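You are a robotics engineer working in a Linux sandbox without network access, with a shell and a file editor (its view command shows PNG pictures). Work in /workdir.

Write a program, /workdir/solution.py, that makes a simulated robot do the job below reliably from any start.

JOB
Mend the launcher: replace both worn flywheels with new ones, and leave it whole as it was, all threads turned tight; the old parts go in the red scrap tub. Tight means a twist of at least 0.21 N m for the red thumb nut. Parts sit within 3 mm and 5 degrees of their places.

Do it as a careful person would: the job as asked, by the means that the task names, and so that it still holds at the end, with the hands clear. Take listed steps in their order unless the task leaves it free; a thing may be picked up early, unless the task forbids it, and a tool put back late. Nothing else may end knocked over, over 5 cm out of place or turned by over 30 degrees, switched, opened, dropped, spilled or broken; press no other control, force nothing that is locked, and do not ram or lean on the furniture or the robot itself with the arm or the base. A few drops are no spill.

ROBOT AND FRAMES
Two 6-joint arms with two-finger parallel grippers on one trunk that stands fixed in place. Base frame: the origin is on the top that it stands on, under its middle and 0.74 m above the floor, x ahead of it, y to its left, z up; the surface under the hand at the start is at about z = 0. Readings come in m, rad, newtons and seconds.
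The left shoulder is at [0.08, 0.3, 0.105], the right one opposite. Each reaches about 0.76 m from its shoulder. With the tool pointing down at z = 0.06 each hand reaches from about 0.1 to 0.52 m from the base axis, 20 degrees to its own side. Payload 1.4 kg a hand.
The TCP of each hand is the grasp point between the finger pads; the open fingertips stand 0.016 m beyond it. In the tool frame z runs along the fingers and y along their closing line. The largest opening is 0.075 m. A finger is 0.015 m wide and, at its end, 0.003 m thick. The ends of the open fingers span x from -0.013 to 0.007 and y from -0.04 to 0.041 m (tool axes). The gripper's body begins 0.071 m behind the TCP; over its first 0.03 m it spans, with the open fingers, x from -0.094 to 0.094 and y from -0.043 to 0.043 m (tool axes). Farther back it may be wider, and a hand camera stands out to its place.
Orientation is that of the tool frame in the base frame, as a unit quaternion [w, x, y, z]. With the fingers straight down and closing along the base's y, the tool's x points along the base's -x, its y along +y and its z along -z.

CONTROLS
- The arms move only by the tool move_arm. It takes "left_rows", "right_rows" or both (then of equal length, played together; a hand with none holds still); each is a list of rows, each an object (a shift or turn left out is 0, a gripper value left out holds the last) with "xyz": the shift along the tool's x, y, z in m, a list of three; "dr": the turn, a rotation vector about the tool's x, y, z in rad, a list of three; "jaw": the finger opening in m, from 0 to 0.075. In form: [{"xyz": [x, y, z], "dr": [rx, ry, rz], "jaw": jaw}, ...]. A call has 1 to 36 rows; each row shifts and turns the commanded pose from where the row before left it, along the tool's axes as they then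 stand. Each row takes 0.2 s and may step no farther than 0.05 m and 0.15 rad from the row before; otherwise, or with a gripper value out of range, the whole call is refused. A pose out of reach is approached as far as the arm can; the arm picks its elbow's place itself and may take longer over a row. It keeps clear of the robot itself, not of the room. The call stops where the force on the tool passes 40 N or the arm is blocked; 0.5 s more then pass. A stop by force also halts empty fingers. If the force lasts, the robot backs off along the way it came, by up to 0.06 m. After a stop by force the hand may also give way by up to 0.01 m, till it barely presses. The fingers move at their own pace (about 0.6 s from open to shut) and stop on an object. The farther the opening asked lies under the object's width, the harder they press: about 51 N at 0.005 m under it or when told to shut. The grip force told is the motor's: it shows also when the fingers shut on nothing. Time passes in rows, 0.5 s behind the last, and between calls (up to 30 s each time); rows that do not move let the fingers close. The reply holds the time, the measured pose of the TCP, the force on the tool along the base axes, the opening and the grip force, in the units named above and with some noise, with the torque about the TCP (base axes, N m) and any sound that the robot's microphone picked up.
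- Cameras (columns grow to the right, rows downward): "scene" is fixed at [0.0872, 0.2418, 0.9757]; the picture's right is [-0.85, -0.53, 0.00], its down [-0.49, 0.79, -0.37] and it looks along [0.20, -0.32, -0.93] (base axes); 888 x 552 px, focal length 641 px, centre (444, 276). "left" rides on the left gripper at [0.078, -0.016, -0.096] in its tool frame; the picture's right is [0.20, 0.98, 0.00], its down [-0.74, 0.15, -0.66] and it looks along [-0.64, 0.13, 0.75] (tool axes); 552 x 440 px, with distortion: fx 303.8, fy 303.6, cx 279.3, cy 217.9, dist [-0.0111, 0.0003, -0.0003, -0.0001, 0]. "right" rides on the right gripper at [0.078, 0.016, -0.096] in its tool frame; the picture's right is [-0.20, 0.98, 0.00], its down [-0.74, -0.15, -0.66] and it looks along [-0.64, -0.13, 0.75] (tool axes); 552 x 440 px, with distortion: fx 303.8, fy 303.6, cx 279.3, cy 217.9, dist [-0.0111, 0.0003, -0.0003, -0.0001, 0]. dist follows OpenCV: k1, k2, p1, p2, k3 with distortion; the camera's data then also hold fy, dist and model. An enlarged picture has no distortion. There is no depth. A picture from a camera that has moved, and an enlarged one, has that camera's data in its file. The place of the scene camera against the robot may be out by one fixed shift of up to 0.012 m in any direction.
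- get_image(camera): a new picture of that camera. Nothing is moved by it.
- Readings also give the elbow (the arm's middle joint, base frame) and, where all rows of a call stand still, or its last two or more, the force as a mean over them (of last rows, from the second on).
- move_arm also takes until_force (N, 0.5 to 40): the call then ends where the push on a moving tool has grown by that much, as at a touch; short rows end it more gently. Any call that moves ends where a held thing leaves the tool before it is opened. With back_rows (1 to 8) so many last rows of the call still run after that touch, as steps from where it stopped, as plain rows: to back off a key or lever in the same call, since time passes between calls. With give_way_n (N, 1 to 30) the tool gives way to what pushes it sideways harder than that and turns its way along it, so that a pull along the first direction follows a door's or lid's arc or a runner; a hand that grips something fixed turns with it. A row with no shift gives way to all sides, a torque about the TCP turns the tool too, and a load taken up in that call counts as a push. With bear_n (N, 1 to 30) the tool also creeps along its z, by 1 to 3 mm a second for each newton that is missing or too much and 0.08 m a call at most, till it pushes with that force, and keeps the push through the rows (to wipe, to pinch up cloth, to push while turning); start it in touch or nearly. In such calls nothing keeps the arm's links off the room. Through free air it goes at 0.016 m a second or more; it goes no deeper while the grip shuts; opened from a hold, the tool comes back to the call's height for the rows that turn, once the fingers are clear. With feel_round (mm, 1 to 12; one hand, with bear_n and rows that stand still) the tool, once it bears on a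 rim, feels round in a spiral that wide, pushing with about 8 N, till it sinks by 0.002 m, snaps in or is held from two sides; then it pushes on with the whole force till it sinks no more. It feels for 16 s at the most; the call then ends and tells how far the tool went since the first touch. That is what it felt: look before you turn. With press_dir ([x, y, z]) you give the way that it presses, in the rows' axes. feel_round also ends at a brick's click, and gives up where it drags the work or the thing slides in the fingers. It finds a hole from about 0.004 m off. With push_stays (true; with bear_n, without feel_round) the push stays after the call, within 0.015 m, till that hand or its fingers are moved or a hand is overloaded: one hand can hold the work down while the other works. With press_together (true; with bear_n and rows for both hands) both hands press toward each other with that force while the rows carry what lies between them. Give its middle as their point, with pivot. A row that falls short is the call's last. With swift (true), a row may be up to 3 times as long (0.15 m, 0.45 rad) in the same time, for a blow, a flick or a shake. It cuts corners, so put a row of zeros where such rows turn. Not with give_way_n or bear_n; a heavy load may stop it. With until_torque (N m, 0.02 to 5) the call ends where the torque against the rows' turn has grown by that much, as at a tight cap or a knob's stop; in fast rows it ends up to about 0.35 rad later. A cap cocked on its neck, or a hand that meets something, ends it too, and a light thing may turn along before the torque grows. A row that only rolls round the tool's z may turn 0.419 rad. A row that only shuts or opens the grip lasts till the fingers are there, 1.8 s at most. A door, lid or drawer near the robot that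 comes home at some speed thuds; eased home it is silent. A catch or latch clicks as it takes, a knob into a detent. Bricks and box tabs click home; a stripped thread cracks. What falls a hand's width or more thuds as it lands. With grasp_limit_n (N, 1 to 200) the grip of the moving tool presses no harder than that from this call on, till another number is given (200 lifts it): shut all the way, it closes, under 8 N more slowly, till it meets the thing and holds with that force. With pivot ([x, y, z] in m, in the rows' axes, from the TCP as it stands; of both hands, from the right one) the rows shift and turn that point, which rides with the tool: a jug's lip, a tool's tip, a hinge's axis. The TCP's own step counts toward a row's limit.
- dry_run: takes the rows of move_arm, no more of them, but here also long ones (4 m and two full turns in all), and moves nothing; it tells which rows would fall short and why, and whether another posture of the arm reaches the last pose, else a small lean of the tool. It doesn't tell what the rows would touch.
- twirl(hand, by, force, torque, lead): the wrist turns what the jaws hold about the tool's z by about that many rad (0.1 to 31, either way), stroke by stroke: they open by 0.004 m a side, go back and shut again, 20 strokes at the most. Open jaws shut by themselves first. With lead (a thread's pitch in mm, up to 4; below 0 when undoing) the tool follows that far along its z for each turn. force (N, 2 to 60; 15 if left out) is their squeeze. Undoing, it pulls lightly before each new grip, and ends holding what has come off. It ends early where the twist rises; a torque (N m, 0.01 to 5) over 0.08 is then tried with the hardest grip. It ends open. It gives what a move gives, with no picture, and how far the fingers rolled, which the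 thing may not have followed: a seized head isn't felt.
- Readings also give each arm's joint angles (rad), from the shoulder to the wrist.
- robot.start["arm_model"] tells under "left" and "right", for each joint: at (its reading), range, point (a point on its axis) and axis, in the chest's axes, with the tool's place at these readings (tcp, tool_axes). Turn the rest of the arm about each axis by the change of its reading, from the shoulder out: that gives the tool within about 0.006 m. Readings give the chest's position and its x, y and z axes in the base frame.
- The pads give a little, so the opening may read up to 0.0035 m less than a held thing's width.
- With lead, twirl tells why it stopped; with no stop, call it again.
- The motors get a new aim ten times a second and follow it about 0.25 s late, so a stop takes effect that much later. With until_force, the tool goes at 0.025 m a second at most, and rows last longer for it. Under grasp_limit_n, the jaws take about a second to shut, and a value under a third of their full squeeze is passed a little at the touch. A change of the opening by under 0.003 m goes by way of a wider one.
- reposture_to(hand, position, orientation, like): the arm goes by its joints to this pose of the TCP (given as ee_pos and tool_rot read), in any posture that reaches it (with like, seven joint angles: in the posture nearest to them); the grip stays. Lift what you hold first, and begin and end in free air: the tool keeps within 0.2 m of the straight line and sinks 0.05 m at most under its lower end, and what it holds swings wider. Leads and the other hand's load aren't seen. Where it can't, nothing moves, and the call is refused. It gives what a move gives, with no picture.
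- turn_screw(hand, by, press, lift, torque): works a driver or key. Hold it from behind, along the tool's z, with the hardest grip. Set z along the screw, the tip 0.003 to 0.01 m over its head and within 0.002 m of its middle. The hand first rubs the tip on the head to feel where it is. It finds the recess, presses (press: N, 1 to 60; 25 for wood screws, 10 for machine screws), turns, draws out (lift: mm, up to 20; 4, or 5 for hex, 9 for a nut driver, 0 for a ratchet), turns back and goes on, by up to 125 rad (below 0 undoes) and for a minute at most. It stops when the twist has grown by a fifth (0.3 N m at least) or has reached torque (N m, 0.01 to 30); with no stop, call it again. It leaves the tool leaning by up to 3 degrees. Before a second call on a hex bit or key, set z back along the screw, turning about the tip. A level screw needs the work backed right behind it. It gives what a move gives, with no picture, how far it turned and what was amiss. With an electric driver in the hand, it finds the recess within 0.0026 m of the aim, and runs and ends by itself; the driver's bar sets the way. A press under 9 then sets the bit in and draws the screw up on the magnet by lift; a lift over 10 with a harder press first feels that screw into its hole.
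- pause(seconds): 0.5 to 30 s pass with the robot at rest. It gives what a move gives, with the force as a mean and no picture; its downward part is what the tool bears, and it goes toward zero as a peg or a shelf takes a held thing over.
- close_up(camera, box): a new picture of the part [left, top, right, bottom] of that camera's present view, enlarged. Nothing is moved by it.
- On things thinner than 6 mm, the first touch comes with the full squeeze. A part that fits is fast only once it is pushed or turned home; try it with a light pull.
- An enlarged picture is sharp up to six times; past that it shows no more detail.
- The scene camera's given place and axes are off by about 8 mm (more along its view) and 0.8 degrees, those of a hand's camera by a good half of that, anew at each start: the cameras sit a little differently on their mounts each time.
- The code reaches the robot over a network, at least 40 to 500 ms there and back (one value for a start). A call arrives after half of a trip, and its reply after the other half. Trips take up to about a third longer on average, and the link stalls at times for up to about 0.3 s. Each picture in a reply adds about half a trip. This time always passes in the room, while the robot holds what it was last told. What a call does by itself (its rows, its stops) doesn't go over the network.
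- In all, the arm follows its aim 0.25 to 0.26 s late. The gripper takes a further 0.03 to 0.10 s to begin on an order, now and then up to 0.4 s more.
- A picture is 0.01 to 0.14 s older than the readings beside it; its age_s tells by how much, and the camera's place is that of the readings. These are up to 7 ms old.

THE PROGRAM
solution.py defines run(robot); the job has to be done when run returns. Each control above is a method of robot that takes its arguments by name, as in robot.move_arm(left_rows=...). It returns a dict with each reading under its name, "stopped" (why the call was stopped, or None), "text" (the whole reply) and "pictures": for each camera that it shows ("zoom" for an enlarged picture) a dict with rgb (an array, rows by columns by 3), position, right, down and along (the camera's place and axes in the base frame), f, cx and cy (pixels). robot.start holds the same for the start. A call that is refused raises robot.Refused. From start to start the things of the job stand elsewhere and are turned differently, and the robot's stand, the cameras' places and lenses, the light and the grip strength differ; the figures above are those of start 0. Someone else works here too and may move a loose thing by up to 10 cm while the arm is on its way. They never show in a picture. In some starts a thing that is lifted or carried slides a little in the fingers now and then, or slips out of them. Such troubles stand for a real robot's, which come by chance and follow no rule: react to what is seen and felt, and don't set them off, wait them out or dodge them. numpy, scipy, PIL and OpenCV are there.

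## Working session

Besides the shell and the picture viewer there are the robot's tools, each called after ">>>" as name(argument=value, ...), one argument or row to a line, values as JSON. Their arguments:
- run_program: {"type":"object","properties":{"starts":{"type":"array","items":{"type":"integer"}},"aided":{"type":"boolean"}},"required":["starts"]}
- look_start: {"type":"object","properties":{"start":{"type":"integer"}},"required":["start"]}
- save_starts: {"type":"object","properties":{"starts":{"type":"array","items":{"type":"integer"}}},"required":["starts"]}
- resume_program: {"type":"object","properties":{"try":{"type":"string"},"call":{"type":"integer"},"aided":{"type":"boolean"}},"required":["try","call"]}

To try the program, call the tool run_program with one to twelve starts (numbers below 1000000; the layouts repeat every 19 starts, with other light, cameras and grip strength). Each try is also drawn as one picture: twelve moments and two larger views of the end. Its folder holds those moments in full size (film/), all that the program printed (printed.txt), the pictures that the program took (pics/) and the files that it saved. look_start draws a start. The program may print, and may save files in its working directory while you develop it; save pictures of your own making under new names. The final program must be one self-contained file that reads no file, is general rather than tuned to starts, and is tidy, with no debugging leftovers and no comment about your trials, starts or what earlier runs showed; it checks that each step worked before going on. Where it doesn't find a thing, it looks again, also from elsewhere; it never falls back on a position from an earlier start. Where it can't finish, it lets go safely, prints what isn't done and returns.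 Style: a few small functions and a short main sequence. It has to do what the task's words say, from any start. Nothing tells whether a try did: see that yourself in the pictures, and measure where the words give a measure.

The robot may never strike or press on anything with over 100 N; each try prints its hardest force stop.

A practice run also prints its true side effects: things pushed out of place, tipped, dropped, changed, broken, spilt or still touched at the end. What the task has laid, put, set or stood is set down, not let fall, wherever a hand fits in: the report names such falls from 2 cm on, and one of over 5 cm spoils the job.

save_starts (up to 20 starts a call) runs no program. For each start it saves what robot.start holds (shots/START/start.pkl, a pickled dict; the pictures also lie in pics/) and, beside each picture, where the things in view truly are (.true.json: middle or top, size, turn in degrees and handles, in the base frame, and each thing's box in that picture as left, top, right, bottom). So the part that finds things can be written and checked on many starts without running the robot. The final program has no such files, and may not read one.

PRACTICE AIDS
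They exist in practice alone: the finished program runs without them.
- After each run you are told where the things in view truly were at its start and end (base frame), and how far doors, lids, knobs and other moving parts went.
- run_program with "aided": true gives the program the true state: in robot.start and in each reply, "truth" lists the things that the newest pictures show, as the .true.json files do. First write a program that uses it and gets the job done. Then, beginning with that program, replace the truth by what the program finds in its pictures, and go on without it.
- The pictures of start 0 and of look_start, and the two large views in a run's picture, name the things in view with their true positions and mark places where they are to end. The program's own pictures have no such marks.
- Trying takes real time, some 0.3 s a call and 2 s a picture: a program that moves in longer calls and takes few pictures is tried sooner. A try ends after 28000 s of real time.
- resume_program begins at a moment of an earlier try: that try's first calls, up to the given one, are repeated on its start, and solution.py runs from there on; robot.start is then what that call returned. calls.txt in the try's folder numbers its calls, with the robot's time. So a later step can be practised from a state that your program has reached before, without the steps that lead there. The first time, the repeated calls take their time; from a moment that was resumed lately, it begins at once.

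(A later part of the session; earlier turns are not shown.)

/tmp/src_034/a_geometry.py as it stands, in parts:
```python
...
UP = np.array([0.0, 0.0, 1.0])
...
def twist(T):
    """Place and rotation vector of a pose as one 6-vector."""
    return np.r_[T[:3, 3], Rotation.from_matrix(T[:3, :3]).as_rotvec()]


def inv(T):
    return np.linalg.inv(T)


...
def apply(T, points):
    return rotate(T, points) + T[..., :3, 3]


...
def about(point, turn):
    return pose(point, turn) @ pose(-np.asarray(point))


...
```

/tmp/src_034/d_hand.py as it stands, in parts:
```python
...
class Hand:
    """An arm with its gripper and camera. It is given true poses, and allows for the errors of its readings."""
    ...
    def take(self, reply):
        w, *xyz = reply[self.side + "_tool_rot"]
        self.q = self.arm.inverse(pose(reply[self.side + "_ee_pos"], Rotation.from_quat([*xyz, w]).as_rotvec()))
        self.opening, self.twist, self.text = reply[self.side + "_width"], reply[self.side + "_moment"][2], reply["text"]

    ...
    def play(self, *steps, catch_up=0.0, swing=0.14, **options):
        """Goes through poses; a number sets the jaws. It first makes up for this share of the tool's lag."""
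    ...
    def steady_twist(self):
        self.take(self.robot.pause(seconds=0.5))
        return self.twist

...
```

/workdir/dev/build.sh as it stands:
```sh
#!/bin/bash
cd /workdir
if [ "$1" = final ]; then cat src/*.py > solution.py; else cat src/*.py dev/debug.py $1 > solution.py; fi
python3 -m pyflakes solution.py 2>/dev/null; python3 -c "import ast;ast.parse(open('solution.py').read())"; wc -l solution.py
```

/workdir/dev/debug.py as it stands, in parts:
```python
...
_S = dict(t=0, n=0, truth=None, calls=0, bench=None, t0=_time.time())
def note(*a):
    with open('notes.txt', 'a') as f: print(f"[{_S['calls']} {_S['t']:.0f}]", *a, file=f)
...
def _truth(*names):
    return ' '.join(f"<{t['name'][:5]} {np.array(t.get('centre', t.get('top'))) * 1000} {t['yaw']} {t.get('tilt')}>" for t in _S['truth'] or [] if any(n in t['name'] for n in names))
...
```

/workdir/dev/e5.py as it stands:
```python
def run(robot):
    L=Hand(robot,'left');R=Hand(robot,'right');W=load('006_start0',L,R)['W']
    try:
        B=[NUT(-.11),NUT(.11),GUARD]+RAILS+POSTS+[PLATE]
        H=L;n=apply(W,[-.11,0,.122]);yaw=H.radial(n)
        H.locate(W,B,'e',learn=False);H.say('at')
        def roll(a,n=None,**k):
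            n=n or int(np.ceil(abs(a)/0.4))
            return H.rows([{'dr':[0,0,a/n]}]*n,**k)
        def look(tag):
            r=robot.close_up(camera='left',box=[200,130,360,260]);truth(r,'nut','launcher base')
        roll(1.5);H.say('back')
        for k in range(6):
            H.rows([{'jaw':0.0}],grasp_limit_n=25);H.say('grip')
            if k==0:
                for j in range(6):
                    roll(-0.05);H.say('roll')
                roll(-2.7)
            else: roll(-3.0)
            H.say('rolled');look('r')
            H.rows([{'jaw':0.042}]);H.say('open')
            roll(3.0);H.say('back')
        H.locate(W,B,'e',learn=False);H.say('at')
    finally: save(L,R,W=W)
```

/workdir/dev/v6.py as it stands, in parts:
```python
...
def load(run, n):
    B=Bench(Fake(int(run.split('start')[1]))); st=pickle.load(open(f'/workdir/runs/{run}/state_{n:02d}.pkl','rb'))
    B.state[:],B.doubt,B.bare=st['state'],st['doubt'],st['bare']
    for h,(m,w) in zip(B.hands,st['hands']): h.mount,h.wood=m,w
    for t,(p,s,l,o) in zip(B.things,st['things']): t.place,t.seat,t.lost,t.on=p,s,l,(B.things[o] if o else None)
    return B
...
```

>>> run_program(
  starts=[100,101,102,103,104,105,106,107,108,109],
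)

```text
start 100: the program ran to its end; ended at 6523 s after 4805 calls; force stops 0; side effects: none; picture: runs/034_start100/film.png
truly, at the start (base frame, m): launcher base middle [0.227, 0.077, 0.062], turned -89.0 degrees; wheel guard middle [0.227, 0.077, 0.104], turned -89.0 degrees; new flywheel middle [0.395, -0.013, 0.01], turned -178.0 degrees; new flywheel middle [0.368, 0.216, 0.01], turned -145.0 degrees; red thumb nut middle [0.224, 0.187, 0.115], turned -89.0 degrees; red thumb nut middle [0.229, -0.033, 0.115], turned -89.0 degrees; worn flywheel middle [0.225, 0.128, 0.069], turned -89.0 degrees; worn flywheel middle [0.228, 0.026, 0.069], turned -89.0 degrees; red scrap tub top [0.332, -0.145, 0.004], turned -90.0 degrees; drum gear middle [0.422, -0.305, 0.018], turned -79.0 degrees; double gear middle [0.337, -0.315, 0.01], turned -73.0 degrees; double gear middle [0.412, -0.395, 0.01], turned -56.0 degrees; crank pinion middle [0.332, -0.4, 0.028], turned -90.0 degrees; steel axle middle [0.252, -0.32, 0.035], turned -90.0 degrees; steel axle middle [0.252, -0.35, 0.035], turned -90.0 degrees; steel axle middle [0.252, -0.38, 0.035], turned -90.0 degrees
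truly, at the end (base frame, m): launcher base middle [0.22, 0.072, 0.062], turned -92.0 degrees; wheel guard middle [0.22, 0.072, 0.104], turned -92.0 degrees; new flywheel middle [0.219, 0.021, 0.069], turned -153.0 degrees; red thumb nut middle [0.296, 0.277, 0.007], turned 0.0 degrees; red thumb nut middle [0.217, -0.037, 0.115], turned 113.0 degrees; worn flywheel middle [0.366, -0.146, 0.014], turned 53.0 degrees; worn flywheel middle [0.3, -0.144, 0.014], turned 167.0 degrees; red scrap tub top [0.332, -0.145, 0.004], turned -90.0 degrees; steel axle middle [0.252, -0.41, 0.035], turned -90.0 degrees; steel axle middle [0.252, -0.38, 0.035], turned -90.0 degrees; steel axle middle [0.252, -0.35, 0.035], turned -90.0 degrees; axle block middle [0.252, -0.365, 0.011], turned -90.0 degrees; steel axle middle [0.252, -0.32, 0.035], turned -90.0 degrees; crank pinion middle [0.332, -0.4, 0.028], turned -90.0 degrees; double gear middle [0.337, -0.315, 0.01], turned -73.0 degrees; double gear middle [0.412, -0.395, 0.01], turned -56.0 degrees
Trying again: the thumb nut slipped out of the fingers.
Trying again: the thumb nut does not get tight.
Trying again: the thumb nut does not get tight.
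Trying again: the thumb nut does not get tight.
Trying again: the thumb nut does not get tight.
Trying again: the thumb nut does not get tight.
Trying again: the thumb nut does not get tight.
Trying again: the thumb nut does not get tight.
Trying again: the thumb nut does not get tight.
Stopping: every attempt with the thumb nut failed. Not done: tighten (thumb nut), tighten (thumb nut)

start 101: the program ran to its end; ended at 1096 s after 486 calls; force stops 0; side effects: none; picture: runs/034_start101/film.png
truly, at the start (base frame, m): launcher base middle [0.291, 0.057, 0.062], turned -99.0 degrees; wheel guard middle [0.291, 0.057, 0.104], turned -99.0 degrees; new flywheel middle [0.382, 0.289, 0.01], turned -155.0 degrees; new flywheel middle [0.427, 0.113, 0.01], turned -167.0 degrees; red thumb nut middle [0.308, 0.165, 0.115], turned -99.0 degrees; red thumb nut middle [0.275, -0.052, 0.115], turned -99.0 degrees; worn flywheel middle [0.299, 0.107, 0.069], turned -99.0 degrees; worn flywheel middle [0.284, 0.006, 0.069], turned -99.0 degrees; red scrap tub top [0.332, -0.145, 0.004], turned -90.0 degrees; drum gear middle [0.422, -0.305, 0.018], turned -79.0 degrees; double gear middle [0.337, -0.315, 0.01], turned -73.0 degrees; double gear middle [0.412, -0.395, 0.01], turned -56.0 degrees; crank pinion middle [0.332, -0.4, 0.028], turned -90.0 degrees; steel axle middle [0.252, -0.32, 0.035], turned -90.0 degrees; steel axle middle [0.252, -0.35, 0.035], turned -90.0 degrees; steel axle middle [0.252, -0.38, 0.035], turned -90.0 degrees
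truly, at the end (base frame, m): launcher base middle [0.291, 0.056, 0.062], turned -100.0 degrees; wheel guard middle [0.291, 0.055, 0.104], turned -100.0 degrees; new flywheel middle [0.3, 0.106, 0.069], turned 169.0 degrees; new flywheel middle [0.282, 0.005, 0.069], turned -4.0 degrees; red thumb nut middle [0.31, 0.164, 0.115], turned -11.0 degrees; red thumb nut middle [0.273, -0.053, 0.115], turned -42.0 degrees; worn flywheel middle [0.375, -0.14, 0.014], turned 170.0 degrees; worn flywheel middle [0.295, -0.143, 0.014], turned 177.0 degrees; red scrap tub top [0.333, -0.144, 0.004], turned -90.0 degrees; steel axle middle [0.252, -0.41, 0.035], turned -90.0 degrees; steel axle middle [0.252, -0.38, 0.035], turned -90.0 degrees; steel axle middle [0.252, -0.35, 0.035], turned -90.0 degrees; axle block middle [0.252, -0.365, 0.011], turned -90.0 degrees; steel axle middle [0.252, -0.32, 0.035], turned -90.0 degrees; crank pinion middle [0.332, -0.4, 0.028], turned -90.0 degrees; double gear middle [0.337, -0.315, 0.01], turned -73.0 degrees
The launcher is mended.

start 102: the program ran to its end; ended at 903 s after 418 calls; force stops 0; side effects: none; picture: runs/034_start102/film.png
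truly, at the start (base frame, m): launcher base middle [0.235, -0.004, 0.062], turned -104.0 degrees; wheel guard middle [0.235, -0.004, 0.104], turned -104.0 degrees; new flywheel middle [0.386, -0.027, 0.01], turned 179.0 degrees; new flywheel middle [0.31, 0.218, 0.01], turned -174.0 degrees; red thumb nut middle [0.262, 0.102, 0.115], turned -104.0 degrees; red thumb nut middle [0.207, -0.111, 0.115], turned -104.0 degrees; worn flywheel middle [0.247, 0.045, 0.069], turned -104.0 degrees; worn flywheel middle [0.222, -0.054, 0.069], turned -104.0 degrees; red scrap tub top [0.332, -0.245, 0.004], turned -90.0 degrees; scrap tub middle [0.332, -0.245, 0.018], turned -90.0 degrees; drum gear middle [0.422, -0.405, 0.018], turned -79.0 degrees; double gear middle [0.337, -0.415, 0.01], turned -73.0 degrees; steel axle middle [0.252, -0.42, 0.035], turned -90.0 degrees; double gear middle [0.412, -0.495, 0.01], turned -56.0 degrees; crank pinion middle [0.332, -0.5, 0.028], turned -90.0 degrees; axle block middle [0.252, -0.465, 0.011], turned -90.0 degrees
truly, at the end (base frame, m): launcher base middle [0.236, -0.004, 0.062], turned -105.0 degrees; wheel guard middle [0.236, -0.005, 0.104], turned -105.0 degrees; new flywheel middle [0.223, -0.054, 0.069], turned 1.0 degrees; new flywheel middle [0.249, 0.045, 0.069], turned 144.0 degrees; red thumb nut middle [0.264, 0.102, 0.115], turned -2.0 degrees; red thumb nut middle [0.208, -0.111, 0.115], turned -55.0 degrees; worn flywheel middle [0.366, -0.244, 0.014], turned -145.0 degrees; worn flywheel middle [0.298, -0.247, 0.014], turned -92.0 degrees; red scrap tub top [0.332, -0.245, 0.004], turned -90.0 degrees; steel axle middle [0.252, -0.45, 0.035], turned -90.0 degrees; steel axle middle [0.252, -0.48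, 0.035], turned -90.0 degrees; steel axle middle [0.252, -0.42, 0.035], turned -90.0 degrees; steel axle middle [0.252, -0.51, 0.035], turned -90.0 degrees; axle block middle [0.252, -0.465, 0.011], turned -90.0 degrees; crank pinion middle [0.332, -0.5, 0.028], turned -90.0 degrees; double gear middle [0.337, -0.415, 0.01], turned -73.0 degrees
The launcher is mended.

start 103: the program ran to its end; ended at 1012 s after 482 calls; force stops 0; side effects: none; picture: runs/034_start103/film.png
truly, at the start (base frame, m): launcher base middle [0.226, 0.064, 0.062], turned -80.0 degrees; wheel guard middle [0.226, 0.064, 0.104], turned -80.0 degrees; new flywheel middle [0.396, 0.155, 0.01], turned -17.0 degrees; new flywheel middle [0.259, 0.369, 0.01], turned -79.0 degrees; red thumb nut middle [0.206, 0.172, 0.115], turned -80.0 degrees; red thumb nut middle [0.246, -0.044, 0.115], turned -80.0 degrees; worn flywheel middle [0.217, 0.114, 0.069], turned -80.0 degrees; worn flywheel middle [0.235, 0.014, 0.069], turned -80.0 degrees; drum gear middle [0.422, -0.305, 0.018], turned -79.0 degrees; double gear middle [0.337, -0.315, 0.01], turned -73.0 degrees; double gear middle [0.412, -0.395, 0.01], turned -56.0 degrees; crank pinion middle [0.332, -0.4, 0.028], turned -90.0 degrees; steel axle middle [0.252, -0.32, 0.035], turned -90.0 degrees; steel axle middle [0.252, -0.35, 0.035], turned -90.0 degrees; steel axle middle [0.252, -0.38, 0.035], turned -90.0 degrees; axle block middle [0.252, -0.365, 0.011], turned -90.0 degrees
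truly, at the end (base frame, m): launcher base middle [0.228, 0.065, 0.062], turned -79.0 degrees; wheel guard middle [0.228, 0.064, 0.104], turned -79.0 degrees; new flywheel middle [0.238, 0.015, 0.069], turned 167.0 degrees; new flywheel middle [0.218, 0.115, 0.069], turned -100.0 degrees; red thumb nut middle [0.206, 0.172, 0.115], turned -26.0 degrees; worn flywheel middle [0.365, -0.144, 0.014], turned 147.0 degrees; worn flywheel middle [0.29, -0.153, 0.014], turned 134.0 degrees; red scrap tub top [0.332, -0.145, 0.004], turned -90.0 degrees; steel axle middle [0.252, -0.41, 0.035], turned -90.0 degrees; steel axle middle [0.252, -0.38, 0.035], turned -90.0 degrees; steel axle middle [0.252, -0.35, 0.035], turned -90.0 degrees; axle block middle [0.252, -0.365, 0.011], turned -90.0 degrees; steel axle middle [0.252, -0.32, 0.035], turned -90.0 degrees; crank pinion middle [0.332, -0.4, 0.028], turned -90.0 degrees; double gear middle [0.337, -0.315, 0.01], turned -73.0 degrees; double gear middle [0.412, -0.395, 0.01], turned -56.0 degrees
The launcher is mended.

start 104: the program ran to its end; ended at 1007 s after 476 calls; force stops 0; side effects: none; picture: runs/034_start104/film.png
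truly, at the start (base frame, m): launcher base middle [0.262, 0.085, 0.062], turned -58.0 degrees; wheel guard middle [0.262, 0.085, 0.104], turned -58.0 degrees; new flywheel middle [0.425, 0.238, 0.01], turned -1.0 degrees; new flywheel middle [0.437, 0.358, 0.01], turned -97.0 degrees; red thumb nut middle [0.204, 0.178, 0.115], turned -58.0 degrees; red thumb nut middle [0.32, -0.008, 0.115], turned -58.0 degrees; worn flywheel middle [0.235, 0.128, 0.069], turned -58.0 degrees; worn flywheel middle [0.289, 0.042, 0.069], turned -58.0 degrees; drum gear middle [0.422, -0.305, 0.018], turned -79.0 degrees; double gear middle [0.337, -0.315, 0.01], turned -73.0 degrees; double gear middle [0.412, -0.395, 0.01], turned -56.0 degrees; crank pinion middle [0.332, -0.4, 0.028], turned -90.0 degrees; scrap tub middle [0.332, -0.145, 0.018], turned -90.0 degrees; launcher leaflet middle [0.593, 0.128, 0.133], turned -91.0 degrees; bearing bridge middle [0.402, -0.6, 0.016], turned -90.0 degrees; bridge rest middle [0.402, -0.6, 0.006], turned -90.0 degrees
truly, at the end (base frame, m): launcher base middle [0.262, 0.084, 0.062], turned -59.0 degrees; wheel guard middle [0.262, 0.084, 0.104], turned -59.0 degrees; new flywheel middle [0.288, 0.04, 0.069], turned -121.0 degrees; new flywheel middle [0.236, 0.128, 0.069], turned -109.0 degrees; red thumb nut middle [0.206, 0.179, 0.115], turned -24.0 degrees; red thumb nut middle [0.318, -0.01, 0.115], turned 27.0 degrees; worn flywheel middle [0.364, -0.144, 0.014], turned 157.0 degrees; worn flywheel middle [0.299, -0.145, 0.014], turned 169.0 degrees; red scrap tub top [0.332, -0.145, 0.004], turned -90.0 degrees; steel axle middle [0.252, -0.41, 0.035], turned -90.0 degrees; steel axle middle [0.252, -0.38, 0.035],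 turned -90.0 degrees; axle block middle [0.252, -0.365, 0.011], turned -90.0 degrees; crank pinion middle [0.332, -0.4, 0.028], turned -90.0 degrees; double gear middle [0.337, -0.315, 0.01], turned -73.0 degrees; double gear middle [0.412, -0.395, 0.01], turned -56.0 degrees; bearing bridge middle [0.402, -0.6, 0.016], turned -90.0 degrees
The launcher is mended.

start 105: the program ran to its end; ended at 1165 s after 520 calls; force stops 0; side effects: none; picture: runs/034_start105/film.png
truly, at the start (base frame, m): launcher base middle [0.227, -0.011, 0.062], turned -108.0 degrees; wheel guard middle [0.227, -0.011, 0.104], turned -108.0 degrees; new flywheel middle [0.414, -0.063, 0.01], turned -63.0 degrees; new flywheel middle [0.203, 0.217, 0.01], turned 124.0 degrees; red thumb nut middle [0.26, 0.093, 0.115], turned -108.0 degrees; red thumb nut middle [0.193, -0.116, 0.115], turned -108.0 degrees; worn flywheel middle [0.242, 0.037, 0.069], turned -108.0 degrees; worn flywheel middle [0.211, -0.06, 0.069], turned -108.0 degrees; red scrap tub top [0.332, -0.245, 0.004], turned -90.0 degrees; scrap tub middle [0.332, -0.245, 0.018], turned -90.0 degrees; drum gear middle [0.422, -0.405, 0.018], turned -79.0 degrees; double gear middle [0.337, -0.415, 0.01], turned -73.0 degrees; double gear middle [0.412, -0.495, 0.01], turned -56.0 degrees; axle block middle [0.252, -0.465, 0.011], turned -90.0 degrees; launcher leaflet middle [0.599, -0.12, 0.133], turned -97.0 degrees; bearing bridge middle [0.402, -0.7, 0.016], turned -90.0 degrees
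truly, at the end (base frame, m): launcher base middle [0.228, -0.011, 0.062], turned -108.0 degrees; wheel guard middle [0.227, -0.011, 0.104], turned -108.0 degrees; new flywheel middle [0.212, -0.06, 0.069], turned 127.0 degrees; new flywheel middle [0.243, 0.037, 0.069], turned 116.0 degrees; red thumb nut middle [0.261, 0.094, 0.115], turned -32.0 degrees; red thumb nut middle [0.194, -0.116, 0.115], turned -39.0 degrees; worn flywheel middle [0.364, -0.245, 0.014], turned 144.0 degrees; worn flywheel middle [0.295, -0.247, 0.014], turned -103.0 degrees; red scrap tub top [0.332, -0.245, 0.004], turned -90.0 degrees; steel axle middle [0.252, -0.45, 0.035], turned -90.0 degrees; steel axle middle [0.252, -0.48, 0.035], turned -90.0 degrees; steel axle middle [0.252, -0.42, 0.035], turned -90.0 degrees; steel axle middle [0.252, -0.51, 0.035], turned -90.0 degrees; axle block middle [0.252, -0.465, 0.011], turned -90.0 degrees; crank pinion middle [0.332, -0.5, 0.028], turned -90.0 degrees; double gear middle [0.337, -0.415, 0.01], turned -73.0 degrees
Trying again: the worn flywheel did not come along.
The launcher is mended.

start 106: the program ran to its end; ended at 1003 s after 453 calls; force stops 0; side effects: none; picture: runs/034_start106/film.png
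truly, at the start (base frame, m): launcher base middle [0.373, 0.072, 0.062], turned -73.0 degrees; wheel guard middle [0.373, 0.072, 0.104], turned -73.0 degrees; new flywheel middle [0.283, 0.308, 0.01], turned 115.0 degrees; new flywheel middle [0.449, 0.279, 0.01], turned 156.0 degrees; red thumb nut middle [0.341, 0.178, 0.115], turned -73.0 degrees; red thumb nut middle [0.405, -0.033, 0.115], turned -73.0 degrees; worn flywheel middle [0.359, 0.121, 0.069], turned -73.0 degrees; worn flywheel middle [0.388, 0.024, 0.069], turned -73.0 degrees; red scrap tub top [0.332, -0.145, 0.004], turned -90.0 degrees; drum gear middle [0.422, -0.305, 0.018], turned -79.0 degrees; double gear middle [0.337, -0.315, 0.01], turned -73.0 degrees; double gear middle [0.412, -0.395, 0.01], turned -56.0 degrees; crank pinion middle [0.332, -0.4, 0.028], turned -90.0 degrees; scrap tub middle [0.332, -0.145, 0.018], turned -90.0 degrees; bearing bridge middle [0.402, -0.6, 0.016], turned -90.0 degrees; bridge rest middle [0.402, -0.6, 0.006], turned -90.0 degrees
truly, at the end (base frame, m): launcher base middle [0.374, 0.072, 0.062], turned -74.0 degrees; wheel guard middle [0.374, 0.072, 0.104], turned -74.0 degrees; new flywheel middle [0.36, 0.121, 0.069], turned 105.0 degrees; new flywheel middle [0.388, 0.023, 0.069], turned -18.0 degrees; red thumb nut middle [0.344, 0.178, 0.115], turned -30.0 degrees; red thumb nut middle [0.405, -0.034, 0.115], turned 3.0 degrees; worn flywheel middle [0.364, -0.143, 0.014], turned 179.0 degrees; worn flywheel middle [0.301, -0.145, 0.014], turned -32.0 degrees; red scrap tub top [0.332, -0.145, 0.004], turned -90.0 degrees; steel axle middle [0.252, -0.41, 0.035], turned -90.0 degrees; steel axle middle [0.252, -0.38, 0.035], turned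 -90.0 degrees; axle block middle [0.252, -0.365, 0.011], turned -90.0 degrees; crank pinion middle [0.332, -0.4, 0.028], turned -90.0 degrees; double gear middle [0.337, -0.315, 0.01], turned -73.0 degrees; double gear middle [0.412, -0.395, 0.01], turned -56.0 degrees; bearing bridge middle [0.402, -0.6, 0.016], turned -90.0 degrees
The launcher is mended.

start 107: the program ran to its end; ended at 980 s after 473 calls; force stops 0; side effects: none; picture: runs/034_start107/film.png
truly, at the start (base frame, m): launcher base middle [0.3, -0.076, 0.062], turned -31.0 degrees; wheel guard middle [0.3, -0.076, 0.104], turned -31.0 degrees; new flywheel middle [0.158, 0.156, 0.01], turned -126.0 degrees; new flywheel middle [0.401, 0.118, 0.01], turned 122.0 degrees; red thumb nut middle [0.205, -0.019, 0.115], turned -31.0 degrees; red thumb nut middle [0.394, -0.132, 0.115], turned -31.0 degrees; red scrap tub top [0.332, -0.345, 0.004], turned -90.0 degrees; scrap tub middle [0.332, -0.345, 0.018], turned -90.0 degrees; launcher leaflet middle [0.574, -0.221, 0.133], turned -88.0 degrees; drum gear middle [0.422, -0.505, 0.018], turned -79.0 degrees; steel axle middle [0.252, -0.55, 0.035], turned -90.0 degrees; axle block middle [0.252, -0.565, 0.011], turned -90.0 degrees; steel axle middle [0.252, -0.58, 0.035], turned -90.0 degrees; steel axle middle [0.252, -0.61, 0.035], turned -90.0 degrees
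truly, at the end (base frame, m): launcher base middle [0.299, -0.075, 0.062], turned -31.0 degrees; wheel guard middle [0.299, -0.075, 0.104], turned -32.0 degrees; new flywheel middle [0.255, -0.049, 0.069], turned -159.0 degrees; new flywheel middle [0.343, -0.102, 0.069], turned 100.0 degrees; red thumb nut middle [0.205, -0.018, 0.115], turned -37.0 degrees; red thumb nut middle [0.393, -0.132, 0.115], turned 17.0 degrees; worn flywheel middle [0.363, -0.346, 0.014], turned 23.0 degrees; worn flywheel middle [0.299, -0.348, 0.014], turned 50.0 degrees; red scrap tub top [0.332, -0.345, 0.004], turned -90.0 degrees; steel axle middle [0.252, -0.52, 0.035], turned -90.0 degrees; steel axle middle [0.252, -0.55, 0.035], turned -90.0 degrees; steel axle middle [0.252, -0.58, 0.035], turned -90.0 degrees; axle block middle [0.252, -0.565, 0.011], turned -90.0 degrees; steel axle middle [0.252, -0.61, 0.035], turned -90.0 degrees; double gear middle [0.337, -0.515, 0.01], turned -73.0 degrees; scrap tub middle [0.332, -0.345, 0.018], turned -90.0 degrees
The launcher is mended.

start 108: the program ran to its end; ended at 893 s after 428 calls; force stops 0; side effects: none; picture: runs/034_start108/film.png
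truly, at the start (base frame, m): launcher base middle [0.337, 0.088, 0.062], turned -65.0 degrees; wheel guard middle [0.337, 0.088, 0.104], turned -65.0 degrees; new flywheel middle [0.262, 0.382, 0.01], turned -124.0 degrees; new flywheel middle [0.319, 0.297, 0.01], turned 101.0 degrees; red thumb nut middle [0.289, 0.188, 0.115], turned -65.0 degrees; red thumb nut middle [0.384, -0.011, 0.115], turned -65.0 degrees; worn flywheel middle [0.315, 0.134, 0.069], turned -65.0 degrees; worn flywheel middle [0.359, 0.042, 0.069], turned -65.0 degrees; drum gear middle [0.422, -0.305, 0.018], turned -79.0 degrees; double gear middle [0.337, -0.315, 0.01], turned -73.0 degrees; double gear middle [0.412, -0.395, 0.01], turned -56.0 degrees; crank pinion middle [0.332, -0.4, 0.028], turned -90.0 degrees; scrap tub middle [0.332, -0.145, 0.018], turned -90.0 degrees; launcher leaflet middle [0.568, 0.154, 0.133], turned -89.0 degrees; bearing bridge middle [0.402, -0.6, 0.016], turned -90.0 degrees; bridge rest middle [0.402, -0.6, 0.006], turned -90.0 degrees
truly, at the end (base frame, m): launcher base middle [0.336, 0.088, 0.062], turned -65.0 degrees; wheel guard middle [0.336, 0.087, 0.104], turned -65.0 degrees; new flywheel middle [0.314, 0.134, 0.069], turned -146.0 degrees; new flywheel middle [0.357, 0.042, 0.069], turned -145.0 degrees; red thumb nut middle [0.29, 0.188, 0.115], turned 26.0 degrees; red thumb nut middle [0.382, -0.012, 0.115], turned 36.0 degrees; worn flywheel middle [0.362, -0.145, 0.014], turned -13.0 degrees; worn flywheel middle [0.302, -0.145, 0.014], turned 50.0 degrees; red scrap tub top [0.333, -0.146, 0.004], turned -90.0 degrees; steel axle middle [0.252, -0.41, 0.035], turned -90.0 degrees; steel axle middle [0.252, -0.38, 0.035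], turned -90.0 degrees; axle block middle [0.252, -0.365, 0.011], turned -90.0 degrees; crank pinion middle [0.332, -0.4, 0.028], turned -90.0 degrees; double gear middle [0.412, -0.395, 0.01], turned -56.0 degrees; bearing bridge middle [0.402, -0.6, 0.016], turned -90.0 degrees; bridge rest middle [0.402, -0.6, 0.006], turned -90.0 degrees
The launcher is mended.

start 109: the program ran to its end; ended at 1315 s after 580 calls; force stops 0; side effects: none; picture: runs/034_start109/film.png
truly, at the start (base frame, m): launcher base middle [0.276, 0.068, 0.062], turned -68.0 degrees; wheel guard middle [0.276, 0.068, 0.104], turned -68.0 degrees; new flywheel middle [0.44, 0.016, 0.01], turned 0.0 degrees; new flywheel middle [0.3, 0.3, 0.01], turned -56.0 degrees; red thumb nut middle [0.235, 0.17, 0.115], turned -68.0 degrees; red thumb nut middle [0.317, -0.034, 0.115], turned -68.0 degrees; worn flywheel middle [0.257, 0.115, 0.069], turned -68.0 degrees; worn flywheel middle [0.295, 0.021, 0.069], turned -68.0 degrees; red scrap tub top [0.332, -0.245, 0.004], turned -90.0 degrees; scrap tub middle [0.332, -0.245, 0.018], turned -90.0 degrees; drum gear middle [0.422, -0.405, 0.018], turned -79.0 degrees; double gear middle [0.337, -0.415, 0.01], turned -73.0 degrees; steel axle middle [0.252, -0.42, 0.035], turned -90.0 degrees; steel axle middle [0.252, -0.45, 0.035], turned -90.0 degrees; double gear middle [0.412, -0.495, 0.01], turned -56.0 degrees; crank pinion middle [0.332, -0.5, 0.028], turned -90.0 degrees
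truly, at the end (base frame, m): launcher base middle [0.276, 0.067, 0.062], turned -69.0 degrees; wheel guard middle [0.277, 0.067, 0.104], turned -69.0 degrees; new flywheel middle [0.295, 0.019, 0.069], turned -166.0 degrees; new flywheel middle [0.258, 0.115, 0.069], turned -60.0 degrees; red thumb nut middle [0.237, 0.17, 0.115], turned -52.0 degrees; worn flywheel middle [0.365, -0.247, 0.014], turned 110.0 degrees; worn flywheel middle [0.293, -0.246, 0.014], turned -13.0 degrees; red scrap tub top [0.332, -0.245, 0.004], turned -90.0 degrees; steel axle middle [0.252, -0.45, 0.035], turned -90.0 degrees; steel axle middle [0.252, -0.48, 0.035], turned -90.0 degrees; steel axle middle [0.252, -0.42, 0.035], turned -90.0 degrees; steel axle middle [0.252, -0.51, 0.035], turned -90.0 degrees; axle block middle [0.252, -0.465, 0.011], turned -90.0 degrees; crank pinion middle [0.332, -0.5, 0.028], turned -90.0 degrees; double gear middle [0.337, -0.415, 0.01], turned -73.0 degrees; double gear middle [0.412, -0.495, 0.01], turned -56.0 degrees
Trying again: the guard slipped out of the fingers.
Trying again: the new flywheel has moved.
Trying again: the new flywheel has moved.
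Trying again: the left hand was stopped (stopped in row 4 (left hand): the held thing left the tool; the commanded pose is now the measured one).
The launcher is mended.
```

View /workdir/runs/034_start100/film.png

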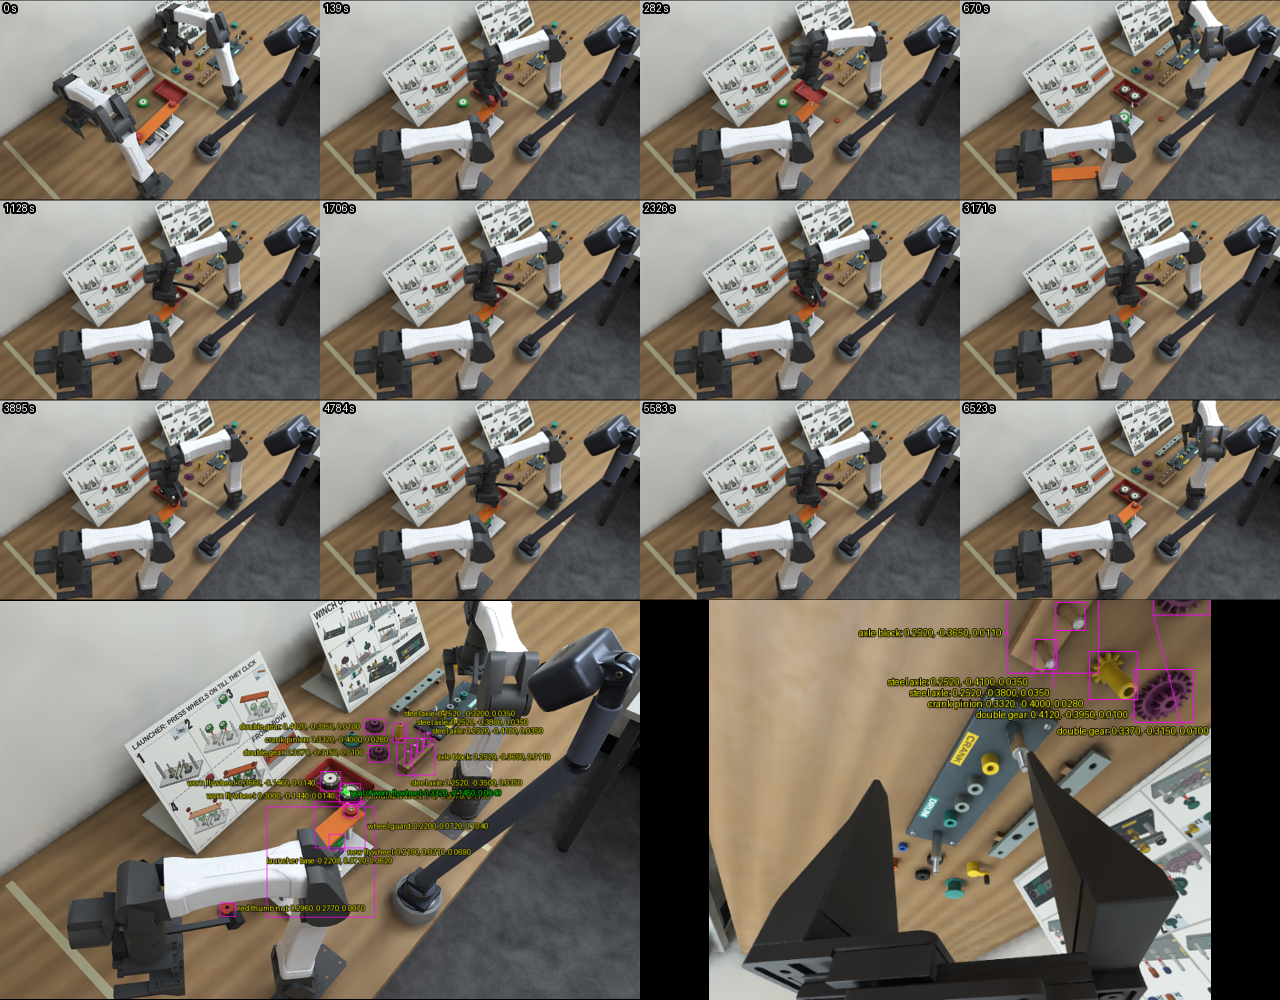

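```bash
cd /workdir/runs/034_start100; ls; ls pics | wc -l; head -c 1500 calls.txt; echo; grep -n -i "snap\|thud\|crack\|left the tool\|click" calls.txt | head -30
```

```text
calls.txt
film
film.png
pics
printed.txt
solution.py
184
1 3.1 s move_arm
2 6.1 s move_arm
3 7.0 s move_arm
4 9.4 s move_arm
5 9.5 s get_image
6 11.5 s move_arm
7 11.6 s get_image
8 13.5 s move_arm
9 13.6 s get_image
10 15.4 s move_arm
11 15.5 s get_image
12 17.6 s move_arm
13 17.7 s get_image
14 21.4 s move_arm
15 21.5 s get_image
16 23.8 s move_arm
17 23.9 s get_image
18 25.6 s move_arm
19 25.8 s get_image
20 27.7 s move_arm
21 27.8 s get_image
22 34.5 s move_arm
23 35.4 s move_arm
24 37.8 s move_arm
25 37.9 s get_image
26 39.9 s move_arm
27 40.0 s get_image
28 41.9 s move_arm
29 42.0 s get_image
30 43.7 s move_arm
31 43.8 s get_image
32 46.0 s move_arm
33 46.1 s get_image
34 49.6 s move_arm
35 49.7 s get_image
36 52.0 s move_arm
37 52.2 s get_image
38 53.8 s move_arm
39 53.9 s get_image
40 55.9 s move_arm
41 56.0 s get_image
42 62.7 s move_arm
43 84.0 s move_arm
44 84.1 s get_image
45 86.9 s move_arm
46 87.0 s get_image
47 89.7 s move_arm
48 89.8 s get_image
49 93.5 s move_arm
50 101.4 s move_arm
51 102.6 s move_arm
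52 102.7 s get_image
53 105.4 s move_arm
54 105.5 s get_image
55 108.3 s move_arm
56 108.4 s get_image
57 113.3 s move_arm
58 122.8 s move_arm
59 127.3 s move_arm
60 127.5 s get_image
61 129.1 s move_arm
62 130.7 s move_arm
63 132.5 s move_arm
64 134.2 s move_arm
65 136.2 s move_arm
66 139.2 s move_arm
67 142.0 s move_arm
68 144.6 s move_arm
69 147.4 s move_arm
70 150.2 s move_arm
71 153.1 s move_arm
72 155.7 s move_arm
73 158.5 s move_arm
74 161.5 s move_arm
75 164.3 s move_arm
76 167.1 s move_arm
77 170.0 s move_ar
```

```bash
cd /workdir/runs/034_start100; grep -n pause calls.txt | head -40 | tr '\n' ';'; echo; sed -n 330,440p calls.txt | tr '\n' ';'; ls pics | sed -n 1,184p | grep png | tr '\n' ' '; cat /workdir/exp/e5.py; ls -la --time-style=full-iso /workdir/runs | tail -12
```

```text
394:394 788.1 s pause;396:396 790.8 s pause;398:398 792.9 s pause;400:400 795.1 s pause;402:402 797.2 s pause;404:404 799.3 s pause;406:406 801.5 s pause;408:408 803.7 s pause;410:410 805.8 s pause;412:412 807.9 s pause;414:414 810.1 s pause;419:419 820.4 s pause;421:421 822.7 s pause;423:423 824.8 s pause;425:425 827.0 s pause;427:427 829.1 s pause;429:429 831.2 s pause;431:431 833.4 s pause;433:433 835.5 s pause;435:435 837.6 s pause;437:437 839.7 s pause;439:439 841.9 s pause;444:444 852.2 s pause;446:446 854.6 s pause;448:448 856.7 s pause;450:450 858.8 s pause;452:452 860.9 s pause;454:454 863.1 s pause;456:456 865.2 s pause;458:458 867.3 s pause;460:460 869.8 s pause;462:462 872.0 s pause;464:464 874.1 s pause;469:469 884.1 s pause;471:471 886.5 s pause;473:473 888.6 s pause;475:475 890.8 s pause;477:477 892.9 s pause;479:479 895.0 s pause;481:481 897.1 s pause;
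330 674.5 s move_arm;331 674.7 s get_image;332 676.0 s move_arm;333 677.8 s move_arm;334 678.0 s get_image;335 680.1 s move_arm;336 681.7 s move_arm;337 683.2 s move_arm;338 684.3 s move_arm;339 692.0 s move_arm;340 692.2 s get_image;341 693.9 s move_arm;342 694.1 s get_image;343 695.9 s move_arm;344 696.0 s get_image;345 697.6 s move_arm;346 699.3 s move_arm;347 700.9 s move_arm;348 702.5 s move_arm;349 704.1 s move_arm;350 704.3 s get_image;351 705.8 s move_arm;352 707.3 s move_arm;353 708.7 s move_arm;354 709.6 s move_arm;355 709.7 s get_image;356 718.1 s move_arm;357 719.0 s move_arm;358 724.1 s move_arm;359 724.2 s get_image;360 725.4 s move_arm;361 727.0 s move_arm;362 727.1 s get_image;363 728.9 s move_arm;364 729.9 s move_arm;365 730.9 s move_arm;366 733.9 s move_arm;367 734.0 s get_image;368 736.2 s move_arm;369 737.9 s move_arm;370 739.5 s move_arm;371 741.1 s move_arm;372 742.4 s move_arm;373 743.8 s move_arm;374 744.7 s move_arm;375 744.8 s get_image;376 746.5 s move_arm;377 747.4 s move_arm;378 747.5 s get_image;379 749.2 s move_arm;380 750.9 s move_arm;381 752.5 s move_arm;382 754.6 s move_arm;383 757.8 s move_arm;384 760.7 s move_arm;385 764.1 s move_arm;386 767.2 s move_arm;387 770.4 s move_arm;388 773.5 s move_arm;389 777.1 s move_arm;390 780.2 s move_arm;391 783.5 s move_arm;392 785.9 s move_arm;393 787.0 s move_arm;394 788.1 s pause;395 789.7 s move_arm;396 790.8 s pause;397 791.8 s move_arm;398 792.9 s pause;399 794.0 s move_arm;400 795.1 s pause;401 796.1 s move_arm;402 797.2 s pause;403 798.2 s move_arm;404 799.3 s pause;405 800.4 s move_arm;406 801.5 s pause;407 802.6 s move_arm;408 803.7 s pause;409 804.7 s move_arm;410 805.8 s pause;411 806.8 s move_arm;412 807.9 s pause;413 809.0 s move_arm;414 810.1 s pause;415 812.3 s move_arm;416 815.7 s move_arm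;417 818.2 s move_arm;418 819.3 s move_arm;419 820.4 s pause;420 821.6 s move_arm;421 822.7 s pause;422 823.7 s move_arm;423 824.8 s pause;424 825.9 s move_arm;425 827.0 s pause;426 828.0 s move_arm;427 829.1 s pause;428 830.1 s move_arm;429 831.2 s pause;430 832.2 s move_arm;431 833.4 s pause;432 834.4 s move_arm;433 835.5 s pause;434 836.5 s move_arm;435 837.6 s pause;436 838.6 s move_arm;437 839.7 s pause;438 840.8 s move_arm;439 841.9 s pause;440 844.1 s move_arm;000_left.png 000_right.png 000_scene.png 006_left.png 009_left.png 011_left.png 013_left.png 016_left.png 018_left.png 021_left.png 023_left.png 025_left.png 030_right.png 033_right.png 035_right.png 037_right.png 040_right.png 042_right.png 045_right.png 047_right.png 049_right.png 054_left.png 056_left.png 059_left.png 064_right.png 066_right.png 069_right.png 074_right.png 1003_right.png 123_right.png 130_left.png 132_left.png 134_left.png 136_left.png 138_left.png 141_left.png 143_left.png 145_left.png 147_left.png 152_right.png 154_right.png 156_right.png 1577_right.png 158_right.png 160_right.png 162_right.png 165_right.png 167_right.png 169_right.png 174_right.png 177_right.png 183_right.png 189_right.png 194_left.png 2148_right.png 250_left.png 256_left.png 259_left.png 269_left.png 2719_right.png 275_left.png 280_right.png 287_right.png 293_right.png 297_right.png 304_right.png 310_right.png 315_left.png 318_left.png 323_left.png 325_left.png 3264_right.png 327_left.png 340_left.png 344_right.png 347_right.png 354_right.png 369_right.png 375_left.png 378_left.png 3808_right.png 384_left.png 386_left.png 388_left.png 394_left.png 400_left.png 404_right.png 407_right.png 412_right.png 421_right.png 424_right.png 4351_right.png def _run(robot):
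    bench = _restore(robot, '029_start16', 2)
    hand = bench.hands[0]; T = hand.tool; c = apply(T, np.array([0, 0, 0.01]))
    def show(tag):
        robot.get_image(camera='left'); note(tag, _truth('nut', 'launcher b'))
    hand.play(0, grasp_limit_n=200)
    for a in (0.1, 0.2, 0.0, -0.2, -0.4, -0.6, -0.8, -0.4, 0, 0.15, 0.3, 0.45):
        hand.play(about(c, a * UP) @ T); show(f'turn {a}')
drwxr-xr-x   4 agent agent 4096 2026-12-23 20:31:01.996028181 +0000 033_start55
drwxr-xr-x   4 agent agent 4096 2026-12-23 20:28:58.900022989 +0000 033_start57
drwxr-xr-x   4 agent agent 4096 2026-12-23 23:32:39.136487805 +0000 034_start100
drwxr-xr-x   4 agent agent 4096 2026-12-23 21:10:13.656127371 +0000 034_start101
drwxr-xr-x   4 agent agent 4096 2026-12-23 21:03:51.192111239 +0000 034_start102
drwxr-xr-x   4 agent agent 4096 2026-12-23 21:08:03.124121865 +0000 034_start103
drwxr-xr-x   4 agent agent 4096 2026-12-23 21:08:27.016122873 +0000 034_start104
drwxr-xr-x   4 agent agent 4096 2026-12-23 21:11:16.916130039 +0000 034_start105
drwxr-xr-x   4 agent agent 4096 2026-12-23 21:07:33.552120618 +0000 034_start106
drwxr-xr-x   4 agent agent 4096 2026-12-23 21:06:55.204119000 +0000 034_start107
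drwxr-xr-x   4 agent agent 4096 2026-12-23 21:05:02.108114230 +0000 034_start108
drwxr-xr-x   4 agent agent 4096 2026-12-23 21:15:39.600141118 +0000 034_start109
```

```bash
cd /workdir; cat > exp/t1.py <<'EOF'
def _run(robot):
    robot.start = _pk.load(open('/workdir/shots/5/start.pkl', 'rb'))
    hand = Hand(robot, 'right'); hand.take(robot.pause(seconds=0.5)); T = hand.tool; c = apply(T, np.array([0, 0, 0.01]))
    note('tool', T.round(3).tolist(), 'q', hand.q)
    def show(tag):
        t = hand.steady_twist(); L = _S['last']; robot.get_image(camera='right')
        note(tag, 'twist', t, 'mom', L['right_moment'], 'f', L['right_contact_force'], 'w', L['right_width'], 'g', L['right_grip_force'], 'roll', round(twist(hand.tool @ inv(T))[5], 3), _truth('nut', 'launcher b'))
    show('free')
    for k in range(1, 13):
        hand.play(0, about(c, -0.06 * k * UP) @ T, grasp_limit_n=200); show(f'turn {k}')
EOF
dev/build.sh exp/t1.py; ls shots | head -30
```

```text
1506 solution.py
0
1
10
11
12
13
14
15
16
17
18
2
3
4
5
6
7
8
9
```

>>> resume_program(
  try="034_start100",
  call=393,
  aided=true,
)

```text
start 100: the program ran to its end; ended at 818 s after 39 calls; force stops 0; side effects: bl nut1 is still touched; picture: runs/035_start100/film.png
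truly, at the start (base frame, m): launcher base middle [0.227, 0.077, 0.062], turned -89.0 degrees; wheel guard middle [0.227, 0.077, 0.104], turned -89.0 degrees; new flywheel middle [0.395, -0.013, 0.01], turned -178.0 degrees; new flywheel middle [0.368, 0.216, 0.01], turned -145.0 degrees; red thumb nut middle [0.224, 0.187, 0.115], turned -89.0 degrees; red thumb nut middle [0.229, -0.033, 0.115], turned -89.0 degrees; worn flywheel middle [0.225, 0.128, 0.069], turned -89.0 degrees; worn flywheel middle [0.228, 0.026, 0.069], turned -89.0 degrees; red scrap tub top [0.332, -0.145, 0.004], turned -90.0 degrees; drum gear middle [0.422, -0.305, 0.018], turned -79.0 degrees; double gear middle [0.337, -0.315, 0.01], turned -73.0 degrees; double gear middle [0.412, -0.395, 0.01], turned -56.0 degrees; crank pinion middle [0.332, -0.4, 0.028], turned -90.0 degrees; steel axle middle [0.252, -0.32, 0.035], turned -90.0 degrees; steel axle middle [0.252, -0.35, 0.035], turned -90.0 degrees; steel axle middle [0.252, -0.38, 0.035], turned -90.0 degrees
truly, at the end (base frame, m): launcher base middle [0.228, 0.077, 0.062], turned -88.0 degrees; wheel guard middle [0.228, 0.076, 0.104], turned -88.0 degrees; new flywheel middle [0.23, 0.026, 0.069], turned -150.0 degrees; new flywheel middle [0.226, 0.128, 0.069], turned -118.0 degrees; red thumb nut middle [0.296, 0.277, 0.007], turned 0.0 degrees; red thumb nut middle [0.232, -0.033, 0.116], turned 170.0 degrees; worn flywheel middle [0.366, -0.146, 0.014], turned 53.0 degrees; worn flywheel middle [0.3, -0.144, 0.014], turned 167.0 degrees; red scrap tub top [0.332, -0.145, 0.004], turned -90.0 degrees; scrap tub middle [0.332, -0.145, 0.018], turned -90.0 degrees; steel axle middle [0.252, -0.32, 0.035], turned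 -90.0 degrees; double gear middle [0.337, -0.315, 0.01], turned -73.0 degrees; steel axle middle [0.252, -0.35, 0.035], turned -90.0 degrees; launcher leaflet middle [0.564, 0.022, 0.133], turned -87.0 degrees; axle block middle [0.252, -0.365, 0.011], turned -90.0 degrees; drum gear middle [0.422, -0.305, 0.018], turned -79.0 degrees
```

```bash
cd /workdir; cat runs/035_start100/notes.txt | grep -v '       r ' | cut -c1-330
```

```text
[1 788] tool [[-0.204, -0.979, 0.03, 0.227], [-0.968, 0.206, 0.14, -0.024], [-0.143, -0.001, -0.99, 0.13], [0.0, 0.0, 0.0, 1.0]] q [ 1.04  0.23  1.54  1.24  1.53 -0.32]
[2 789]     twist -0.01 first 0.03 last -0.01 <red t [296. 277.   7.] 0.0 0> <red t [232. -33. 115.] -151.0 180>
[3 789] free twist -0.01 mom [0.0, 0.01, -0.01] f [-0.1, 0.4, -0.4] w 0.0416 g 0.0 roll 0.0 <launc [228.  77.  62.] -88.0 0> <red t [296. 277.   7.] 0.0 0> <red t [232. -33. 115.] -151.0 180>
[5 792]     twist 0.03 first 0.05 last 0.03 <red t [296. 277.   7.] 0.0 0> <red t [231. -33. 116.] -152.0 180>
[6 792] turn 1 twist 0.03 mom [0.01, 0.03, 0.03] f [-1.6, 0.1, -0.6] w 0.0281 g 50.3 roll -0.06 <launc [228.  77.  62.] -88.0 0> <red t [296. 277.   7.] 0.0 0> <red t [231. -33. 116.] -152.0 180>
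[8 794]     twist 0.09 first 0.03 last 0.09 <red t [296. 277.   7.] 0.0 0> <red t [231. -33. 116.] -156.0 180>
[9 794] turn 2 twist 0.09 mom [0.01, 0.02, 0.09] f [-0.9, -0.3, 0.1] w 0.0281 g 50.1 roll -0.12 <launc [228.  77.  62.] -88.0 0> <red t [296. 277.   7.] 0.0 0> <red t [231. -33. 116.] -156.0 180>
[11 797]     twist 0.04 first 0.05 last 0.04 <red t [296. 277.   7.] 0.0 0> <red t [231. -33. 115.] -159.0 179>
[12 797] turn 3 twist 0.04 mom [-0.03, -0.01, 0.04] f [0.9, 0.6, -0.3] w 0.0281 g 49.9 roll -0.174 <launc [228.  77.  62.] -88.0 0> <red t [296. 277.   7.] 0.0 0> <red t [231. -33. 115.] -159.0 179>
[14 799]     twist 0.02 first 0.01 last 0.02 <red t [296. 277.   7.] 0.0 0> <red t [232. -33. 115.] -162.0 179>
[15 799] turn 4 twist 0.02 mom [-0.03, 0.03, 0.02] f [0.3, 0.7, 1.2] w 0.0281 g 49.9 roll -0.241 <launc [228.  77.  62.] -88.0 0> <red t [296. 277.   7.] 0.0 0> <red t [232. -33. 115.] -162.0 179>
[17 801]     twist 0.03 first 0.03 last 0.03 <red t [296. 277.   7.] 0.0 0> <red t [231. -33. 116.] -166.0 179>
[18 801] turn 5 twist 0.03 mom [-0.03, -0.05, 0.03] f [-0.9, -2.7, -1.1] w 0.0281 g 49.4 roll -0.295 <launc [228.  77.  62.] -88.0 0> <red t [296. 277.   7.] 0.0 0> <red t [231. -33. 116.] -166.0 179>
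[20 804]     twist 0.03 first 0.05 last 0.03 <red t [296. 277.   7.] 0.0 0> <red t [232. -33. 115.] -169.0 179>
[21 804] turn 6 twist 0.03 mom [-0.05, 0.02, 0.03] f [0.5, 1.1, 0.8] w 0.0281 g 49.5 roll -0.36 <launc [228.  77.  62.] -88.0 0> <red t [296. 277.   7.] 0.0 0> <red t [232. -33. 115.] -169.0 179>
[23 806]     twist 0.04 first 0.07 last 0.04 <red t [296. 277.   7.] 0.0 0> <red t [231. -33. 115.] -173.0 179>
[24 806] turn 7 twist 0.04 mom [-0.05, 0.04, 0.04] f [0.3, 0.4, 1.4] w 0.0281 g 50.5 roll -0.42 <launc [228.  77.  62.] -88.0 0> <red t [296. 277.   7.] 0.0 0> <red t [231. -33. 115.] -173.0 179>
[26 808]     twist 0.03 first 0.03 last 0.03 <red t [296. 277.   7.] 0.0 0> <red t [231. -33. 116.] -176.0 179>
[27 808] turn 8 twist 0.03 mom [0.01, 0.03, 0.03] f [-0.8, -2.4, 0.0] w 0.0281 g 49.4 roll -0.481 <launc [228.  77.  62.] -88.0 0> <red t [296. 277.   7.] 0.0 0> <red t [231. -33. 116.] -176.0 179>
[29 810]     twist 0.04 first 0.03 last 0.04 <red t [296. 277.   7.] 0.0 0> <red t [231. -33. 115.] -179.0 178>
[30 810] turn 9 twist 0.04 mom [-0.06, 0.03, 0.04] f [0.3, 0.9, -0.4] w 0.0281 g 50.2 roll -0.534 <launc [228.  77.  62.] -88.0 0> <red t [296. 277.   7.] 0.0 0> <red t [231. -33. 115.] -179.0 178>
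[32 813]     twist 0.01 first 0.06 last 0.01 <red t [296. 277.   7.] 0.0 0> <red t [231. -33. 115.] 177.0 178>
[33 813] turn 10 twist 0.01 mom [0.0, 0.04, 0.01] f [0.0, 1.0, -0.6] w 0.0281 g 49.9 roll -0.597 <launc [228.  77.  62.] -88.0 0> <red t [296. 277.   7.] 0.0 0> <red t [231. -33. 115.] 177.0 178>
[35 815]     twist 0.08 first 0.06 last 0.08 <red t [296. 277.   7.] 0.0 0> <red t [231. -33. 115.] 174.0 178>
[36 815] turn 11 twist 0.08 mom [0.0, 0.02, 0.08] f [-0.6, 1.1, 1.2] w 0.0281 g 50.1 roll -0.655 <launc [228.  77.  62.] -88.0 0> <red t [296. 277.   7.] 0.0 0> <red t [231. -33. 115.] 174.0 178>
[38 817]     twist 0.02 first -0.01 last 0.02 <red t [296. 277.   7.] 0.0 0> <red t [232. -33. 116.] 170.0 178>
[39 817] turn 12 twist 0.02 mom [-0.01, 0.02, 0.02] f [0.1, 0.6, 0.1] w 0.0281 g 49.8 roll -0.717 <launc [228.  77.  62.] -88.0 0> <red t [296. 277.   7.] 0.0 0> <red t [232. -33. 116.] 170.0 178>
[39 817] END real 982
```

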